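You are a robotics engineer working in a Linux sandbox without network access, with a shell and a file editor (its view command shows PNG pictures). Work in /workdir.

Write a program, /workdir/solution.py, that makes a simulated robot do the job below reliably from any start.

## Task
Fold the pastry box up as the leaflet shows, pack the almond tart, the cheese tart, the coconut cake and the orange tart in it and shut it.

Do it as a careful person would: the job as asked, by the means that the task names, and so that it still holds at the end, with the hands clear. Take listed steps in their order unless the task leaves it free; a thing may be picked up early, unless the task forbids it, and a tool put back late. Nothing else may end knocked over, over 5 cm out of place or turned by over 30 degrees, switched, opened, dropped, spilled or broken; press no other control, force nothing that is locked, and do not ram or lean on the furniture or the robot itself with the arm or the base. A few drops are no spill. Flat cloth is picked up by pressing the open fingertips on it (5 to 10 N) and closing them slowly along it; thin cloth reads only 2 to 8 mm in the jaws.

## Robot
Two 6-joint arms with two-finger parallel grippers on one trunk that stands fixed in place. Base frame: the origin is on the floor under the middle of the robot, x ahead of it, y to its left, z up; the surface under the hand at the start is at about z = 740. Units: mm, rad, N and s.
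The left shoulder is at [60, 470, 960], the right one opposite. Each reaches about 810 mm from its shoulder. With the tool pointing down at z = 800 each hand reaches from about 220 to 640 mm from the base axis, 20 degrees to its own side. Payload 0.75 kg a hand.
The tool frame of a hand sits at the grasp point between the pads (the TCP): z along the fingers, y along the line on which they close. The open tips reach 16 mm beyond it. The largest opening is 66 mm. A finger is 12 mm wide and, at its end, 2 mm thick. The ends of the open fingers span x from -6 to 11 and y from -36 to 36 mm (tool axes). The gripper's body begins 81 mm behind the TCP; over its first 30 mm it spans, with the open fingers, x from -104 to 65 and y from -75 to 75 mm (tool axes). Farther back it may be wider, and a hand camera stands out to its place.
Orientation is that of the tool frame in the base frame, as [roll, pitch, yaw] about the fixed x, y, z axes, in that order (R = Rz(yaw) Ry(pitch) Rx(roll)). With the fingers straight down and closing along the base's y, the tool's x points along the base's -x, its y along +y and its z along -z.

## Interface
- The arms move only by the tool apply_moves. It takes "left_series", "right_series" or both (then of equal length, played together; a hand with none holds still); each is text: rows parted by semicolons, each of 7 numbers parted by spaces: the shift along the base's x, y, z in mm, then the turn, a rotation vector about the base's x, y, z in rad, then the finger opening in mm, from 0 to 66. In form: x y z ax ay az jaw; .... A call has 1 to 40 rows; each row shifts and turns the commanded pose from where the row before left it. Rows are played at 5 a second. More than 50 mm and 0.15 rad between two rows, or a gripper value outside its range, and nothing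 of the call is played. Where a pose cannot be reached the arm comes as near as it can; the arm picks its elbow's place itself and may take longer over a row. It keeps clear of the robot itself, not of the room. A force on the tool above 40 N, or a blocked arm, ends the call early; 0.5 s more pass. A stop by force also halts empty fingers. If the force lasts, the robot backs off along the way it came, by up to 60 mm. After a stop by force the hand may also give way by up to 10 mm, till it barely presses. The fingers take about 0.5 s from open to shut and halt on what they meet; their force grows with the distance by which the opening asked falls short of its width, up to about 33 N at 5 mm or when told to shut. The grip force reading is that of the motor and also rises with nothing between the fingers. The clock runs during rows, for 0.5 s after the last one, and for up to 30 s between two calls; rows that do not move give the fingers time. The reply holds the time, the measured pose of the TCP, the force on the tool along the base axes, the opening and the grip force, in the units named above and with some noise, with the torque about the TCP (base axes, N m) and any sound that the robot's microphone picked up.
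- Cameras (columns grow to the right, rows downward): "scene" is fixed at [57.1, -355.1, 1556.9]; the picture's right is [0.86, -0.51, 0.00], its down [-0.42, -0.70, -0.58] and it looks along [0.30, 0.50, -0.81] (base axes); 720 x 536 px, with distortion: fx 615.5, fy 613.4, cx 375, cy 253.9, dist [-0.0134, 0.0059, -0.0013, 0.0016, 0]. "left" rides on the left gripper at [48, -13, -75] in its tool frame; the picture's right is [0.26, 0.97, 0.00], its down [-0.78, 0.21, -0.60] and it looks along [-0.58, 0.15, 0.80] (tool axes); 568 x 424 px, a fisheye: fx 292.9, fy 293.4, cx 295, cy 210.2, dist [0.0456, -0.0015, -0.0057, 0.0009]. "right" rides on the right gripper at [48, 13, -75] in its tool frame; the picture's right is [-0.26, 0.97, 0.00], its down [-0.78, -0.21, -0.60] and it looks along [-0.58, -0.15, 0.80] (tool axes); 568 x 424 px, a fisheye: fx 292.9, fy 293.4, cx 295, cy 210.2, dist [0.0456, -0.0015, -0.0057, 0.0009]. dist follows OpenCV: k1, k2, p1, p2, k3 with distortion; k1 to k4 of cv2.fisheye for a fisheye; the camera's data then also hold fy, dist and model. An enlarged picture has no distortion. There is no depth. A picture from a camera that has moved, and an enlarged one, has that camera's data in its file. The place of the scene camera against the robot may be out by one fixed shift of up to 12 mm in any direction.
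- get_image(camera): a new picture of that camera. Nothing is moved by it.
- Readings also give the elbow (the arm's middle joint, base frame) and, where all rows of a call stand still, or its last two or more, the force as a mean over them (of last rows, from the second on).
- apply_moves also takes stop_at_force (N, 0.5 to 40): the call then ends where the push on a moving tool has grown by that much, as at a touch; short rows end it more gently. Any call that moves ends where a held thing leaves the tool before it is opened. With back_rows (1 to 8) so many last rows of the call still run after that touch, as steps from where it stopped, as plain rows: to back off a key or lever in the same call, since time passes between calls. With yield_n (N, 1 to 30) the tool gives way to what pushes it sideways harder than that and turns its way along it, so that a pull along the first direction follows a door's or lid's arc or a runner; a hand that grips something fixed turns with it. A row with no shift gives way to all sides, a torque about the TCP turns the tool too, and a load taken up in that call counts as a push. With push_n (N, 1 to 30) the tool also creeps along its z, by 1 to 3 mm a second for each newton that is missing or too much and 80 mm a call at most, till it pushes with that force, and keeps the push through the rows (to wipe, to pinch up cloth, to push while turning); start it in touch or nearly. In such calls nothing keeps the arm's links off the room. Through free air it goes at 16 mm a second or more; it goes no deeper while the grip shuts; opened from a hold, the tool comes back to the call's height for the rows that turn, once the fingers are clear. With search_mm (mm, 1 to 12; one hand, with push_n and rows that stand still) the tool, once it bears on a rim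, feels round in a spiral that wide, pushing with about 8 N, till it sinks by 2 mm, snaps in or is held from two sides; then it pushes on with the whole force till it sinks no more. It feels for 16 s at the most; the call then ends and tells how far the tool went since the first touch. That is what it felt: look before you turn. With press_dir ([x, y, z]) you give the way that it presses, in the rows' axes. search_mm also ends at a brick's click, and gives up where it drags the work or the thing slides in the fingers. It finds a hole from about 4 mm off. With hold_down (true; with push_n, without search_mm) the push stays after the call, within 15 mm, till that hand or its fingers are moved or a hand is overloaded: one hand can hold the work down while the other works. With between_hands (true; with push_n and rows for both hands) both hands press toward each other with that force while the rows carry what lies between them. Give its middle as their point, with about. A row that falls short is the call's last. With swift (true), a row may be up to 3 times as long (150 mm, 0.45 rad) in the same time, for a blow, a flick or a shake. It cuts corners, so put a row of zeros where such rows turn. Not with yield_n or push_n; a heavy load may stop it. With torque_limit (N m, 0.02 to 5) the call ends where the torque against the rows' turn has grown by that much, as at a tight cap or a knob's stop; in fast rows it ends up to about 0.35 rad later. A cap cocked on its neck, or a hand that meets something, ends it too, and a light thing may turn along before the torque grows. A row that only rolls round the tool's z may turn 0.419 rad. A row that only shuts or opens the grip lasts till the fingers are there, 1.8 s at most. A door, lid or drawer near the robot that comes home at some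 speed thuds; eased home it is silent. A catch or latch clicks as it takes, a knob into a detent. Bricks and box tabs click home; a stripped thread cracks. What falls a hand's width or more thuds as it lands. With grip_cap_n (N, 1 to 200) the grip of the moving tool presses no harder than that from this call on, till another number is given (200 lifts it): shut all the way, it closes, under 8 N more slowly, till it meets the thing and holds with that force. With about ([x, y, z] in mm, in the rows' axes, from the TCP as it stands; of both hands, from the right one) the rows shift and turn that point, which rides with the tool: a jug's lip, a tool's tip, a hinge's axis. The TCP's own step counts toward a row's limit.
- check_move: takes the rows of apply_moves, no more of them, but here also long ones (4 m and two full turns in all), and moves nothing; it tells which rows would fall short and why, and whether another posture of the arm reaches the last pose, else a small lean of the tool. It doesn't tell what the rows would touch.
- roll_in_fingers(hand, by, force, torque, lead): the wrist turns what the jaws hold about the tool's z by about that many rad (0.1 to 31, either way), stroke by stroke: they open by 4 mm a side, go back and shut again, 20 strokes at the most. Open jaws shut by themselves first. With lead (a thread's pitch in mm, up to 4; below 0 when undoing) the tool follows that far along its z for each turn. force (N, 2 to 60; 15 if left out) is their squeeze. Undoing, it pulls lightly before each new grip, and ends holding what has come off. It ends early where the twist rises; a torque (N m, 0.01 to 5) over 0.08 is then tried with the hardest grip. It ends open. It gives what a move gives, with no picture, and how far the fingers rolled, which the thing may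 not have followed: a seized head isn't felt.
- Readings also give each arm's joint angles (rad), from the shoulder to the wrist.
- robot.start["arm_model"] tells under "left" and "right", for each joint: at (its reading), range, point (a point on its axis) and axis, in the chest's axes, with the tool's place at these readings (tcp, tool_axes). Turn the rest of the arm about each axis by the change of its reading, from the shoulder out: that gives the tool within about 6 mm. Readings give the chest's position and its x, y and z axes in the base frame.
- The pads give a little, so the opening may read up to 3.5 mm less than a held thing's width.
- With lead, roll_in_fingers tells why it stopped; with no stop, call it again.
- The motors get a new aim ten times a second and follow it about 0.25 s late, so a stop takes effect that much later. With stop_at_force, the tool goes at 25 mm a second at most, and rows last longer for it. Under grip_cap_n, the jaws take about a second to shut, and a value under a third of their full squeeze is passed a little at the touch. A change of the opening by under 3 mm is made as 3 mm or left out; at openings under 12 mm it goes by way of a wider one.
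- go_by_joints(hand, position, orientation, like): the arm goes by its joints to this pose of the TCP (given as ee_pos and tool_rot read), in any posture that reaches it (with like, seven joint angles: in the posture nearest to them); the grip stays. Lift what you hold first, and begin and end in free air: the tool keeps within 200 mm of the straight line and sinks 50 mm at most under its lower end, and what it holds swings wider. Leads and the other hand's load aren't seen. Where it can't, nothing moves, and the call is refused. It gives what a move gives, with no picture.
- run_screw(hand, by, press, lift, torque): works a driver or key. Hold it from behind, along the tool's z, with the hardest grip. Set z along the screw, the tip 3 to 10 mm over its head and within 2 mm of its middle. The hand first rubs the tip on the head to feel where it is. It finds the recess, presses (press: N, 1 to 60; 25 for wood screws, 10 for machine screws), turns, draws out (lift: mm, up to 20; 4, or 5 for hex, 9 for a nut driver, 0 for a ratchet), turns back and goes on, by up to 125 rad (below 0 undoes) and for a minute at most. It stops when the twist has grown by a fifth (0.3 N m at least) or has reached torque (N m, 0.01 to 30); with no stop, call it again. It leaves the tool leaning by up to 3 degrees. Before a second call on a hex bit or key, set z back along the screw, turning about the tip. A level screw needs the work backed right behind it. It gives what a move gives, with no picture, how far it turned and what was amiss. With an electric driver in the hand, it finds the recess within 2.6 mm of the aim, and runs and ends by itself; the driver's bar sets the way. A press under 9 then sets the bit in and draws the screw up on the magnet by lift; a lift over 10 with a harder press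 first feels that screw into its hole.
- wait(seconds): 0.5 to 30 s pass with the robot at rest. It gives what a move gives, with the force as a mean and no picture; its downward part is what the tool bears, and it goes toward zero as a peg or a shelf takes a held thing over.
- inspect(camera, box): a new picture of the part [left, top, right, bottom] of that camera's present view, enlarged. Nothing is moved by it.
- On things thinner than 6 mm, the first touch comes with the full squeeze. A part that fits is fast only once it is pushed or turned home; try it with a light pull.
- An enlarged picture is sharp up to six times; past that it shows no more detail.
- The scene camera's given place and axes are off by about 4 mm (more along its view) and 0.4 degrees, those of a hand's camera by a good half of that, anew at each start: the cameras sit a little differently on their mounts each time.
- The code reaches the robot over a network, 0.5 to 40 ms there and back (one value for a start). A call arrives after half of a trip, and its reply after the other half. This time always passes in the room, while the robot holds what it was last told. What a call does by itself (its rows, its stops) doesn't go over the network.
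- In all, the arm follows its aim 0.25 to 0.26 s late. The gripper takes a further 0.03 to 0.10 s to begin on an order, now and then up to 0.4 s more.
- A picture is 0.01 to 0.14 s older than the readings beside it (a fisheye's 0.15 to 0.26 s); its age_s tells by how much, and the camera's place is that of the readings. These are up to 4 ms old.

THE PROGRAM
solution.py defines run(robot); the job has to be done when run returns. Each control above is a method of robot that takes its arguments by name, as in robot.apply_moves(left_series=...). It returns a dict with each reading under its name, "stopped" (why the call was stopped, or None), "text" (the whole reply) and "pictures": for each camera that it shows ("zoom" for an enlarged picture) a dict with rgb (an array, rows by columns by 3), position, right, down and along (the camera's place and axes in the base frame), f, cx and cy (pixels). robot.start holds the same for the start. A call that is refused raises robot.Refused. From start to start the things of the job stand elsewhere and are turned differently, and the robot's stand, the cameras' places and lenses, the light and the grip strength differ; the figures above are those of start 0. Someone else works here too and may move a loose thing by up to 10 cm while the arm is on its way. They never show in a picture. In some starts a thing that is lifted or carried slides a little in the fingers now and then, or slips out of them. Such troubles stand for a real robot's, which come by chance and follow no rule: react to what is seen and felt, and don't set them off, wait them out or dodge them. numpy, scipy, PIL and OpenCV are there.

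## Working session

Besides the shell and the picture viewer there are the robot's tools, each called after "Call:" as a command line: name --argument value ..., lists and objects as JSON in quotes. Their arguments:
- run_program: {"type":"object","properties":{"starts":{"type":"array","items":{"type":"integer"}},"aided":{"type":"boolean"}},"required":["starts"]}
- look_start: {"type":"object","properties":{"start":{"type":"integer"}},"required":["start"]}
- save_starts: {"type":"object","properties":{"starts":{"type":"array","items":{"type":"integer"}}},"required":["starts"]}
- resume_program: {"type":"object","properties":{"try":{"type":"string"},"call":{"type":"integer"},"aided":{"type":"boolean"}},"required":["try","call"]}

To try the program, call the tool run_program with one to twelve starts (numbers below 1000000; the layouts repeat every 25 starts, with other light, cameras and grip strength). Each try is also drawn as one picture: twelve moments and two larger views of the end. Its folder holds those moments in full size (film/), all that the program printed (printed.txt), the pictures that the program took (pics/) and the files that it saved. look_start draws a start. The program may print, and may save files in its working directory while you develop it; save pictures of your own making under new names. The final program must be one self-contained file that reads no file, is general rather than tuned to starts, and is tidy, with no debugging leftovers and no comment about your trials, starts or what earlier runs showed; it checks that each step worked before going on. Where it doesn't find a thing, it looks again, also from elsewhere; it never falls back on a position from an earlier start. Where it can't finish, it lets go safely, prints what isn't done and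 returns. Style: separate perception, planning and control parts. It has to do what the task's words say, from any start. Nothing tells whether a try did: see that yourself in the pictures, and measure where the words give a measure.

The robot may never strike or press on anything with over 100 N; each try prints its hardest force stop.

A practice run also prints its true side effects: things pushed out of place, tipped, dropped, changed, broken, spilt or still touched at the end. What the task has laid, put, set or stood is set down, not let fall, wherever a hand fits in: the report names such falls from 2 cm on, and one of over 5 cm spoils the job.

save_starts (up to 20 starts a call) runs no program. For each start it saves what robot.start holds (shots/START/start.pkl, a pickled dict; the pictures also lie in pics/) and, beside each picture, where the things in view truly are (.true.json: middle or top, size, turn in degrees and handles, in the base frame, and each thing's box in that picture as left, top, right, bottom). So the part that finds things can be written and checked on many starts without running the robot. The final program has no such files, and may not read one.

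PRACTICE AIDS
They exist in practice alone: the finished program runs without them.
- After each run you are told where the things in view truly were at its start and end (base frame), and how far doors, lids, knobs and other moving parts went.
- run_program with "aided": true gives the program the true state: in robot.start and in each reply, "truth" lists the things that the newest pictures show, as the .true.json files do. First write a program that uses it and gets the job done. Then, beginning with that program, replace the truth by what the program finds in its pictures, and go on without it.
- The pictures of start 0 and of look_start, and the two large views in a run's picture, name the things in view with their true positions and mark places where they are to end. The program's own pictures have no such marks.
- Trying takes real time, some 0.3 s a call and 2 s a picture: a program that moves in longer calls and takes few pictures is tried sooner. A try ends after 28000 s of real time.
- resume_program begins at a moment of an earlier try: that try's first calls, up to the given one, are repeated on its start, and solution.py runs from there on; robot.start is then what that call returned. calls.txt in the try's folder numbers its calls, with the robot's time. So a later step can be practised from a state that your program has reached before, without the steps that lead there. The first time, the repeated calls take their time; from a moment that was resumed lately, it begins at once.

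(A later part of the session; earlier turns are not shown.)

```bash
cd /workdir && ls && wc -l src/*.py
```

```text
dev
pics
runs
shots
solution.py
src
start0
tools
  184 src/a_geom.py
   96 src/b_box.py
  178 src/c1_views.py
  187 src/c2_find_box.py
   71 src/c3_find_pastries.py
  146 src/d1_plan.py
  207 src/d2_plan_folds.py
   86 src/d3_plan_packing.py
  189 src/e_control.py
  144 src/f1_worker.py
  279 src/f2_folding.py
  196 src/f3_job.py
 1963 total
```

```bash
cd /workdir && cat src/f3_job.py
```

```text
# ---------------------------------------------------------------------------
# The job: packing and shutting, and the order of all steps
# ---------------------------------------------------------------------------

PASTRY_GRIP, PASTRY_RELEASE, TRIES = 3.5, 59, 4


class Job(Folder):

    def __init__(self, robot):
        super().__init__(robot)
        self.packed = {}        # the spot of each pastry that is in the box
        self.taken_at = None    # where the right hand took the pastry that it has

    def survey(self):
        """Where each pastry stands that is not yet packed."""
        names = [name for name in PASTRIES if name not in self.packed]
        packed = [carry(self.box.frame, (*spot, PASTRY_TOP - TABLE)) for spot in self.packed.values()]
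        tops, colours = [], []
        for target in (*TRAY_TARGETS, self.box.place[:2]):
            view = self.view_from("right", table_gaze(target))
            for top in find_pastries(view, target, 260):
                if all(np.linalg.norm(top - other) > 35 for other in tops + packed):
                    tops.append(top)
                    colours.append(filling_colour(view, top))
            if len(tops) >= len(names):
                return {name: tops[index] for name, index in zip(names, tell_apart(names, colours))}
        raise Failed("a pastry is not to be seen")

    def bring_to_tray(self):
        self.park("left")
        tops = list(self.survey().values())
        middle = np.mean(tops, 0)
        x, y, heading = packing_place(find_tray(self.view_from("right", table_gaze(middle)), middle), tops)
        self.park("right")
        self.box = self.box.at(self.box.x, self.box.y, self.box.heading % 360)
        self.slide_box("right", [(*TURNING_POINT, heading), (x, y, heading)], SLIDING_SPOT)

    def has_pastry(self):
        return 36 < self.right.opening < 57

    def carry_pastry(self, steps, speed):
        self.rig.move("right", steps, speed, PASTRY_GRIP, carrying=True)
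        if not self.has_pastry():
            raise Failed("the fingers do not have the pastry")

    def pick_up(self, top, tilt, others):
        """Look at a pastry from close by, and lift it with a light grip."""
        for _ in range(3):
            seen = find_pastries(self.view_from("right", picking(self.box, top, tilt, others)[0]), top, 30)
            if not seen:
                raise Failed("the pastry is no longer where it was")
            top, moved = seen[0], np.linalg.norm(seen[0] - top)
            if moved < 12:
                break
        above, grip = picking(self.box, top, tilt, others)
        for tip, speed in ((drawn_back(grip, 22), 100), (grip, 50)):
            self.rig.move("right", [tip], speed)
            self.rig.settle("right", within=1.5)
        self.taken_at = grip
        self.carry_pastry([0, 0], 80)
        self.carry_pastry([shifted(grip, 25 * EZ), shifted(above, 30 * EZ)], 80)

    def set_down(self, over, down):
        self.carry_pastry([over], 100)
        self.rig.settle("right", PASTRY_GRIP, 1.5)
        self.rig.move("right", [down], 50, PASTRY_GRIP)
        self.rig.move("right", [PASTRY_RELEASE, PASTRY_RELEASE], grip=PASTRY_GRIP)
        self.taken_at = None
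        self.rig.move("right", [over, drawn_back(over, 62)], 100)

    def put_in(self, spot, tilt):
        """Look where the box is now, and set the pastry that the hand has down on its spot."""
        self.carry_pastry([self.right.joints_for(placing(self.box, spot, tilt)[0])], 150)
        box, agreed = follow_box([self.view("right")], self.box, [])
        if agreed > 0.5:
            self.box = self.box.at(*box.place)
        _, above, over, down = placing(self.box, spot, tilt)
        self.carry_pastry([above], 100)
        self.set_down(over, down)

    def pack(self, name):
        others = self.survey()
        top = others.pop(name)
        spot, tilt = spot_for(top, others.values(), self.packed.values())
        self.pick_up(top, tilt, others.values())
        self.put_in(spot, tilt)
        if not find_pastries(self.view("right"), carry(self.box.frame, (*spot, 0)), 12):
            raise Failed("the pastry is not on its spot")
        self.packed[name] = spot

    def withdraw(self):
        """Put a pastry that is still in the fingers back, before letting go of everything."""
        if self.taken_at is not None and self.has_pastry():
            with suppress(Failed):
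                self.carry_pastry([shifted(tip, (TABLE + 110 - tip[2, 3]) * EZ) for tip in (self.right.tip, self.taken_at)], 80)
                self.set_down(shifted(self.taken_at, 26 * EZ), self.taken_at)
        self.taken_at = None
        super().withdraw()

    def reach_tuck(self, touch):
        """Bring a right fingertip down on the outside of the tuck."""
        first, jaw = touch(self.box, self.box.angles["lid"], self.box.angles["tuck"])
        clear = shifted(first, -15 * self.box.panel_frames()["tuck"][:3, 2])
        self.travel("right", drawn_back(clear, 50), jaw, then=[clear])
        self.rig.move("right", [first], 60)

    def draw_lid_over(self):
        """Draw the lid forward by its tuck. With that bent square the push runs along the lid, and doesn't tip the box."""
        lid = self.box.angles["lid"]
        self.reach_tuck(tuck_push)
        way = [(lid + 3, 78), *((angle, 98) for angle in np.linspace(lid + 8, 48, 6))]
        self.rig.move("right", [tuck_push(self.box, *angles) for angles in way], 70)
        self.rig.wait(4)
        self.rig.move("right", [tuck_push(self.box, *angles) for angles in ((36, 88), (26, 70), (14, 45))], 70)
        self.rig.move("right", [drawn_back(self.right.aim, 60)])

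    def tuck_in(self):
        """Steer the tuck inside the front wall, and press the lid home."""
        lid = min(self.box.angles["lid"], 53)
        self.reach_tuck(tuck_pinch)
        for part in ([(lid + 3, 78), (0.7 * lid + 16, 95), (0.3 * lid + 37, 98), (53, 103)], [(60, 117)], [(72, 111)]):
            self.rig.move("right", [tuck_pinch(self.box, *angles) for angles in part], 50)
            self.rig.settle("right", within=2)

    def press_lid(self):
        self.rig.move("right", [(pressing_home(self.box, angle), JAW_MAX) for angle in (73, 83, 92)], 40)
        self.rig.settle("right", within=2)
        self.rig.wait(CREASE_TIME)
        self.rig.move("right", [shifted(self.right.aim, 70 * EZ)], 60)

    def shut(self):
        """Shut the lid with the right hand, while the left one keeps the box from sliding back."""
        stop = backstop(self.box)
        self.travel("left", drawn_back(stop, 70), then=[drawn_back(stop, 15)])
        self.rig.settle("left", within=2)
        self.rig.move("left", [stop], 40)
        if self.box.angles["lid"] < 15:
            with self.bending({"lid": 26, "tuck": 56}):
                self.draw_lid_over()
            self.look(["right"])
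            self.expect("lid", 15)
        with self.bending({"lid": 90, "tuck": 90}):
            if self.box.angles["lid"] < 68:
                self.tuck_in()
            else:
                self.travel("right", pressing_home(self.box, 50))
            self.press_lid()
        self.let_go("left", JAW_MAX)
        self.park("left")
        self.look()
        self.expect("lid", 86)
        self.park("right")

    def steps(self):
        return [
            ("finding the flat box", self.calibrate),
            ("bringing the flat box into reach", self.bring_blank),
            ("raising the back wall", partial(self.raise_wall, "back", BACK_WALL_PLACE)),
            ("squaring the back wall", partial(self.square_wall, "back")),
            ("making room for the front wall", self.bring_forward),
            ("raising the front wall", partial(self.raise_wall, "front", LEFT_SIDE_PLACE)),
            ("squaring the front wall", partial(self.square_wall, "front")),
            ("folding the left ears", partial(self.fold_ears, "left")),
            ("folding the left side", partial(self.fold_side, "left")),
            ("turning the box round", self.turn_round),
            ("folding the right ears", partial(self.fold_ears, "right")),
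            ("folding the right side", partial(self.fold_side, "right")),
            ("folding the wings", self.fold_wings),
            ("folding the tuck", self.fold_tuck),
            ("bringing the box to the tray", self.bring_to_tray),
            *((f"packing the {name}", partial(self.pack, name)) for name in PASTRIES),
            ("shutting the box", self.shut),
        ]

    def attempt(self, words, step):
        """Do a step; where it goes wrong, let go, look and begin it again. Tells whether it is done."""
        for _ in range(TRIES):
            try:
                step()
                return True
            except Failed as trouble:
                print(f"Trouble in {words}: {trouble}.")
            if self.calibration:
                self.withdraw()
                with suppress(Failed):
                    self.look()
        return False


def run(robot):
    job = Job(robot)
    steps = job.steps()
    while steps and job.attempt(*steps[0]):
        del steps[0]
    print(f"Not done: {', '.join(words for words, _ in steps)}." if steps else "The box is folded, packed and shut.")
```

```bash
cd /workdir; cat src/f1_worker.py src/f2_folding.py
```

```text
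# ---------------------------------------------------------------------------
# Control: looking at the box, getting about it and holding it
# ---------------------------------------------------------------------------

HOLDING_FORCE = 18


class Worker:
    """The rig together with what it knows of itself and of the box."""

    def __init__(self, robot):
        self.rig = Rig(robot)
        self.left, self.right = self.rig.arms.values()
        self.box = self.calibration = self.held_at = None
        self.unsure = []    # the creases that were worked on since the last look

    def travel(self, hand, target, jaw=JAW_MAX, then=()):
        """Go to a pose or to joint angles by a free way."""
        arm, other = self.rig.arms[hand], self.rig.arms[OTHER[hand]]
        goal = target if target.ndim == 1 else arm.joints_for(target)
        way = route(hand, arm.goal, goal, max(jaw, arm.jaw), self.box, arm_points(other.hand, other.joints, other.jaw))
        if not arm.command_known:
            self.rig.reset(hand, arm.goal)
        arm.trim = np.zeros(6)
        self.rig.move(hand, [*way[:-1], (goal, jaw), *then], 230)

    def park(self, hand):
        self.travel(hand, PARKED[hand])

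    def withdraw(self):
        """Let go of the box with both hands, wherever they are, and take them away from it."""
        near = [arm for arm in (self.left, self.right) if gaps(arm_points(arm.hand, arm.joints, arm.jaw), self.box).min() < 40]
        for arm in near:
            arm.trim = np.zeros(6)
            with suppress(Failed):
                self.rig.move(arm.hand, [arm.joints, min(arm.opening + 30, JAW_MAX)])
            for _ in range(3):
                with suppress(Failed):
                    self.rig.move(arm.hand, [shifted(drawn_back(arm.aim, 22), 5 * EZ)], 80)
        for hand in HANDS:
            with suppress(Failed):
                self.park(hand)

    def view(self, hand):
        return self.calibration.place(self.rig.picture(hand))

    def view_from(self, hand, tip):
        self.travel(hand, tip)
        return self.view(hand)

    def find_blank(self):
        for camera in ("scene", *HANDS):
            view, guess = self.rig.picture(camera), Box(345, 200, 0)
            if fit_view(view, guess, 190, 55):
                frame = view.read @ inverse(view.frame) @ guess.frame
                return Box(*frame[:2, 3], deg(np.arctan2(frame[1, 0], frame[0, 0])))
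        return None

    def calibrate(self):
        """Find the flat blank, and learn from it where the hands truly are."""
        self.box = self.find_blank()
        for hand in HANDS:
            self.rig.reset(hand, PARKED[hand])
        self.box = self.box or self.find_blank()
        if self.box is None:
            raise Failed("the flat box is not to be seen")
        views = []
        for hand in HANDS[::-1]:
            for spec in CALIBRATION_GAZES[hand]:
                self.travel(hand, gaze(hand, carry(self.box.frame, (30, 0, 0)), *spec))
                view = self.rig.picture(hand)
                views += [view] * bool(fit_view(view, self.box, 70, 12.5))
                view.maps.clear()
            self.park(hand)
            if sum(view.camera == hand for view in views) < 4:
                raise Failed(f"the {hand} hand's camera does not find the flat box")
        calibration, self.box, agreed = calibrate(views, self.box)
        if np.sort(agreed)[2] < 0.55:
            raise Failed("the pictures of the flat box disagree")
        self.calibration = calibration
        for hand in HANDS:
            self.rig.arms[hand].calibrate(calibration.offsets[hand])

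    def look(self, hands=HANDS):
        """Find the box anew, and the angles of the creases that were worked on."""
        gazes, views = [(hand, tip) for hand, tip in box_gazes(self.box) if hand in hands], []
        for first in range(0, len(gazes), 2):
            views += [self.view_from(hand, tip) for hand, tip in gazes[first:first + 2]]
            box, agreed = follow_box(views, self.box, self.unsure)
            if agreed > 0.55:
                self.box, self.unsure = box, []
                return
        raise Failed("the box is not to be seen")

    @contextmanager
    def bending(self, angles):
        """Work on some creases, which should end at about these angles."""
        self.unsure += [name for name in angles if name not in self.unsure]
        yield
        self.box = self.box.folded(angles)

    def expect(self, name, low, high=180):
        if not low <= self.box.angles[name] <= high:
            raise Failed(f"the crease of the {name} stands at {self.box.angles[name]:.0f} degrees")

    def expect_at(self, place):
        if np.any(apart(self.box.frame, Box(*place).frame) > (30, rad(16))):
            raise Failed("the box has not come along")

    def pinch(self, hand="left"):
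        self.rig.move(hand, [0, 0])
        if not 0.7 < self.rig.arms[hand].opening < 14:
            raise Failed("the fingers have missed the card")

    def take(self, hand, grip, jaw=50):
        self.travel(hand, drawn_back(grip, 58), jaw)
        self.rig.move(hand, [grip], 100)
        self.rig.settle(hand, within=3)
        self.pinch(hand)

    def let_go(self, hand, jaw=30):
        self.rig.move(hand, [jaw, drawn_back(self.rig.arms[hand].aim, 62)])

    def press_down(self, tip):
        self.rig.move("right", [tip, self.right.bearing(tip, -HOLDING_FORCE * EZ)], 60)

    def follow_holder(self):
        """Shift the box by as much as the hand that holds it has given way."""
        self.box = self.box.at(*self.right.tip[:2, 3] - self.held_at, self.box.heading)

    @contextmanager
    def held_down(self, by_front=False):
        """Keep the box still with the right hand, on its flat right side or by its front wall."""
        tip, jaw = (front_grip(self.box), 36) if by_front else (holding_down(self.box, HOLDING_FORCE), JAW_MAX)
        self.travel("right", shifted(tip, 80 * EZ), jaw, then=[shifted(tip, 12 * EZ)])
        if by_front:
            self.rig.move("right", [tip], 60)
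            self.pinch("right")
        self.held_at = self.right.tip[:2, 3] - self.box.place[:2]
        self.press_down(tip)
        yield
        self.rig.move("right", [self.right.joints_for(tip), jaw], 80)
        self.rig.move("right", [shifted(tip, 80 * EZ)])
        self.park("right")
# ---------------------------------------------------------------------------
# The job: folding. Each step starts from the box as it was last seen, and so may be tried again.
# ---------------------------------------------------------------------------

CREASE_TIME = 11


class Folder(Worker):

    def prise_ear(self, wall):
        """Raise a flat ear by the friction of a fingertip on its edge; it stays a little raised."""
        ear = f"left {wall} ear"
        if self.box.angles[ear] + self.box.angles[wall] > 14:
            return
        above, near, down, *arc, away = prising(self.box, wall)
        toward_holder = unit((self.right.tip - down)[:3, 3] * (1, 1, 0))
        force = 7.5 * unit(toward_holder - self.box.frame[:3, 1])
        with self.bending({ear: 27}):
            self.travel("left", above, then=[near])
            self.rig.move("left", [down], 40)
            self.rig.move("left", [self.left.bearing(arc[0], force - 3 * EZ)], 40)
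            self.rig.move("left", [self.left.bearing(tip, force) for tip in arc[1:]], 200)
            self.rig.move("left", [away])
        self.look(["left"])
        self.expect(ear, 14)

    def take_ear(self, grip):
        """Pass the lower finger under a raised ear from the side, and shut the fingers on it."""
        beside = beside_ear(self.box, grip)
        self.travel("left", drawn_back(beside, 45), 56, then=[beside])
        self.rig.settle("left", within=2.5)
        self.rig.move("left", [grip], 80)
        self.rig.move("left", [25, 15, 8, 3], 100)
        self.pinch()

    def bring_blank(self):
        """Slide the flat blank to where there is room to fold it."""
        with self.held_down():
            self.prise_ear("back")
            _, grip, _, there = carrying(self.box, BACK_WALL_PLACE)
            with self.bending({"left back ear": 28}):
                self.take_ear(grip)
        self.rig.move("left", [there], 90)
        self.box = self.box.at(*BACK_WALL_PLACE)
        self.rig.move("left", [15, 35, 56, beside_ear(self.box, there), drawn_back(beside_ear(self.box, there), 45)])
        self.look()
        self.expect_at(BACK_WALL_PLACE)

    def raise_wall(self, wall, place):
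        """Take a wall by its left ear, fold it up, and leave the box at a place."""
        start = self.box.angles[wall]
        with self.held_down():
            self.prise_ear(wall)
            with self.bending({wall: start, f"left {wall} ear": 3}):
                self.take_ear(wall_grip(self.box, wall, start))
        self.rig.move("left", [wall_grip(self.box, wall, angle) for angle in np.linspace(start, 134, 7)[1:]])
        self.box = self.box.folded({wall: 73})
        self.rig.wait(5)
        self.rig.move("left", [wall_grip(self.box, wall, angle) for angle in (115, 90)] + [wall_grip(self.box, wall, 78, 3)])
        self.box = self.box.at(*place)
        self.rig.move("left", [wall_grip(self.box, wall, 78, 3)], 100)
        self.let_go("left")
        self.look()
        self.expect(wall, 50)

    def bring_forward(self):
        """Slide the box away from the robot by its back ear, to make room before its front wall."""
        angles = self.box.angles["back"], self.box.angles["left back ear"]
        with self.bending({"left back ear": angles[1]}):
            self.take("left", wall_grip(self.box, "back", *angles), 30)
            self.box = self.box.at(*FRONT_WALL_PLACE)
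            self.rig.move("left", [wall_grip(self.box, "back", *angles)], 80)
            self.let_go("left")
        self.look()
        self.expect_at(FRONT_WALL_PLACE)

    def square_wall(self, wall):
        """Press a raised wall so far over that it springs back to square."""
        def push(*angles):
            return [wall_push(self.box, wall, angle) for angle in angles]

        first, *way = push(*np.linspace(self.box.angles[wall] - 20, 142, 7))
        aside = self.box.frame[:3, :3] @ (vec(25, 200, 15) if wall == "back" else vec(0, 0, 35))
        with self.held_down(), self.bending({wall: 90, **{f"{side} {wall} ear": -14 for side in SIGN}}):
            self.travel("left", shifted(first, aside), 0, then=[first])
            self.rig.move("left", way, 90)
            for angle in range(150, 167, 3):
                self.rig.move("left", push(angle), 40)
                self.rig.wait(1)
                if self.left.tip[2, 3] < push(153.7)[0][2, 3] or np.linalg.norm(self.left.force) > 27:
                    break
            self.rig.wait(CREASE_TIME - 2)
            self.rig.move("left", push(135, 120, 105), 80)
            self.rig.move("left", push(90, 72), 25)
            self.rig.move("left", [first, shifted(first, aside)], 200)
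        self.look()
        self.expect(wall, 83)

    def fold_back_ear(self, side):
        way = [ear_push(self.box, side, angle) for angle in np.linspace(self.box.angles[f"{side} back ear"] - 22, 146, 9)]
        self.travel("left", drawn_back(way[0], 70), 0, then=way[:1])
        for part in (way[1:4], way[4:6], way[6:8], way[8:]):
            self.rig.move("left", part, 100)
            self.rig.correct("left", SIDEWAYS_JOINTS)
        self.rig.wait(CREASE_TIME)
        clear = ear_push(self.box, side, 65)
        self.rig.move("left", [ear_push(self.box, side, 120), ear_push(self.box, side, 92), clear, drawn_back(clear, 80)])

    def fold_front_ear(self, side):
        way = [ear_grip(self.box, side, angle) for angle in np.linspace(self.box.angles[f"{side} front ear"], 152, 9)]
        self.take("left", way[0], 30)
        self.rig.move("left", way[1:])
        self.rig.wait(CREASE_TIME)
        self.rig.move("left", [ear_grip(self.box, side, angle) for angle in (130, 110, 91)])
        self.let_go("left", 22)

    def fold_ears(self, side):
        ears = {f"{side} back ear": self.fold_back_ear, f"{side} front ear": self.fold_front_ear}
        with self.held_down(by_front=side == "right"):
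            for ear, fold in ears.items():
                if self.box.angles[ear] < 78:
                    with self.bending({ear: 88}):
                        fold(side)
        self.look()
        for ear in ears:
            self.expect(ear, 74)

    def balance_lid(self):
        """Set the lid a little forward, so that its weight no longer pulls the back wall over."""
        lean = 88 - self.box.angles["back"] - self.box.angles["lid"]
        if lean > 4.5:
            start = lid_push(self.box, -2 * lean - 12)
            aside = 100 * self.box.frame[:3, 1]
            way = [lid_push(self.box, angle) for angle in (0, 10, min(2 + 2.3 * lean, 24), 8, -8)]
            with self.bending({"back": 87, "lid": 2}):
                self.travel("left", shifted(start, aside), 0, then=[start])
                self.rig.move("left", [*way, shifted(way[-1], aside)], 100)

    def fork_side(self, side):
        """Pass the lower finger under a flat side's free edge, which rises as the box is tipped back."""
        self.travel("left", under_side(self.box, side, -22, 30), then=[under_side(self.box, side, -16, 6)])
        self.rig.move("right", [self.right.joints_for(front_grip(self.box)), front_grip(self.box, 8.5)], 80)
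        self.rig.move("left", [under_side(self.box, side, 4, 5), under_side(self.box, side, 16, 9)], 50)
        self.press_down(front_grip(self.box))
        self.follow_holder()

    def curl_side(self, side):
        """Take a side by its free edge and break its three creases in.

        Of the two that lie close together, a push makes the first give and a pull the second.
        Only if they then share the fold do the tabs both clear the floor and reach their slots.
        """
        def grip(*angles):
            return side_grip(self.box, side, *angles)

        self.fork_side(side)
        self.rig.move("left", [grip(30, 22)], 60)
        self.rig.move("left", [50, 35, 20, 10, 3])
        self.pinch()
        outward = side_frame(self.box, side)[:3, 1]
        for outer, curl, pull in ((31, 24, -7), (33, 48, -7), (34, 76, -6), (20, 88, 4), (12, 108, 5), (32, 80, 0), (56, 58, 0)):
            self.rig.move("left", [self.left.bearing(grip(outer, curl), pull * unit(outward + np.tan(rad(outer)) * EZ))])
            self.follow_holder()
        rest = grip(24, 56)
        self.rig.move("left", [rest, 30, drawn_back(rest, 50)])

    def roll_side(self, side):
        """Roll a side up, over its ears and down until its tabs meet the floor."""
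        self.follow_holder()
        start = vec(self.box.angles[f"{side} outer"], self.box.curl(side))
        first, jaw = rolling(self.box, side, *start - (2, 6), 14)
        self.travel("left", shifted(first, -35 * self.box.panel_frames()[f"{side} inner"][:3, 2]), jaw, then=[first])
        for part in (((34, 60), (47, 66), (60, 72)), ((74, 80), (85, 90)), ((88, 104), (88, 120)), ((88, 140), (89, 160))):
            self.rig.move("left", [rolling(self.box, side, *np.maximum(angles, start)) for angles in part], 60)
            self.rig.correct("left", SIDEWAYS_JOINTS)
            self.follow_holder()

    def pinch_side(self, side):
        """Pinch a rolled side, and ease the grip while drawing it down, so that its tabs go into the floor."""
        clicks, height = self.rig.clicks, self.left.tip[2, 3] - TABLE
        for lift in (2, 6, 10):
            self.rig.move("left", [(over_wall(self.box, side, height + lift), 0), 0, 0], 30)
            if self.left.opening < 12:
                break
        for drop, grip in ((1, 5), (4, 3), (7, 3)):
            self.rig.move("left", [over_wall(self.box, side, height - drop), 0], 20, grip)
            if self.rig.clicks > clicks:
                break
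        self.rig.move("left", [20, 40, over_wall(self.box, side, RIM + 25)])

    def press_side(self, side):
        """Press a side's inner wall home."""
        self.follow_holder()
        ridge = on_ridge(self.box, side)
        self.travel("left", shifted(ridge, 28 * EZ), then=[shifted(ridge, 8 * EZ)])
        self.rig.move("left", [ridge, self.left.bearing(ridge, -15 * EZ)], 30)
        self.rig.move("left", [self.left.joints_for(ridge), shifted(ridge, 40 * EZ)])

    def fold_side(self, side):
        clicks = self.rig.clicks
        with self.held_down(by_front=True):
            if side == "left":
                self.balance_lid()
            if self.box.curl(side) < 38:
                with self.bending(side_angles(side, 24, 56)):
                    self.curl_side(side)
            with self.bending(side_angles(side, 89, 176)):
                self.roll_side(side)
                self.pinch_side(side)
            if self.rig.clicks == clicks:
                self.look(["left"])
                self.expect(f"{side} outer", 84)
            self.press_side(side)
            if self.rig.clicks == clicks:
                raise Failed(f"the tabs of the {side} side have not clicked")
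            self.box = self.box.folded({**side_angles(side, 90, 180), **{f"{side} {wall} ear": 90 for wall in END}})
        self.look()

    def slide_box(self, side, places, spot=None):
        """Take the box by a finished side and slide it through some places."""
        self.take("left", over_wall(self.box, side, 30, spot), 44)
        for goal in places:
            for place in np.linspace(self.box.place, goal, 2 + int(abs(goal[2] - self.box.heading) / 50))[1:]:
                way = [self.box.at(*each) for each in np.linspace(self.box.place, place, 4)[1:]]
                self.box = way[1]
                self.rig.move("left", [over_wall(box, side, 31, spot) for box in way], 100)
                self.box = way[2]
        self.let_go("left")
        self.park("left")
        self.look()
        self.expect_at(places[-1])

    def turn_round(self):
        """Turn the box clockwise, so that its other side comes to the left hand."""
        self.slide_box("left", [RIGHT_SIDE_PLACE])

    def fold_wing(self, hand):
        """Fold the wing that is nearer to a hand, while the other hand has the lid."""
        side = OTHER[hand]
        start = self.box.angles[f"{side} wing"]
        if start < 15:
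            self.take(hand, wing_grip(self.box, side, start))
            self.rig.move(hand, [wing_grip(self.box, side, angle) for angle in (26, 52, 22)])
            self.let_go(hand)
            start, self.box = 22, self.box.folded({f"{side} wing": 22})
        first, jaw = wing_push(self.box, side, start - 42)
        self.travel(hand, drawn_back(first, 65), jaw, then=[first])
        for part in (np.linspace(start, 110, 4), (130, 149)):
            self.rig.move(hand, [wing_push(self.box, side, angle) for angle in part], 80)
            self.rig.settle(hand, within=2)
        self.rig.wait(CREASE_TIME)
        self.rig.move(hand, [wing_push(self.box, side, angle) for angle in (125, 95, 60)])
        self.rig.move(hand, [drawn_back(self.rig.arms[hand].aim, 70)])

    def fold_wings(self):
        for hand, side in OTHER.items():
            if self.box.angles[f"{side} wing"] < 84:
                self.take(side, tuck_grip(self.box, hand))
                with self.bending({f"{side} wing": 90, "lid": 2}):
                    self.fold_wing(hand)
                self.let_go(side)
        self.park("right")
        self.look()
        for side in SIGN:
            self.expect(f"{side} wing", 82)

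    def fold_tuck(self):
        """Fold the tuck only part way, since its spring is to keep the lid shut, and leave the lid leaning back."""
        way = [tuck_grip(self.box.folded({"lid": lid, "tuck": tuck}), "right")
               for lid, tuck in ((-10, 25), (-22, 60), (-34, 100), (-26, 80), (-18, 58))]
        with self.held_down(by_front=True), self.bending({"lid": -15, "tuck": 57}):
            self.take("left", tuck_grip(self.box, "right"))
            self.rig.move("left", way[:3], 100)
            self.rig.wait(CREASE_TIME)
            self.rig.move("left", way[3:], 100)
            self.let_go("left")
        self.look()
        self.expect("tuck", 42)
        self.expect("lid", -30, -7)
```

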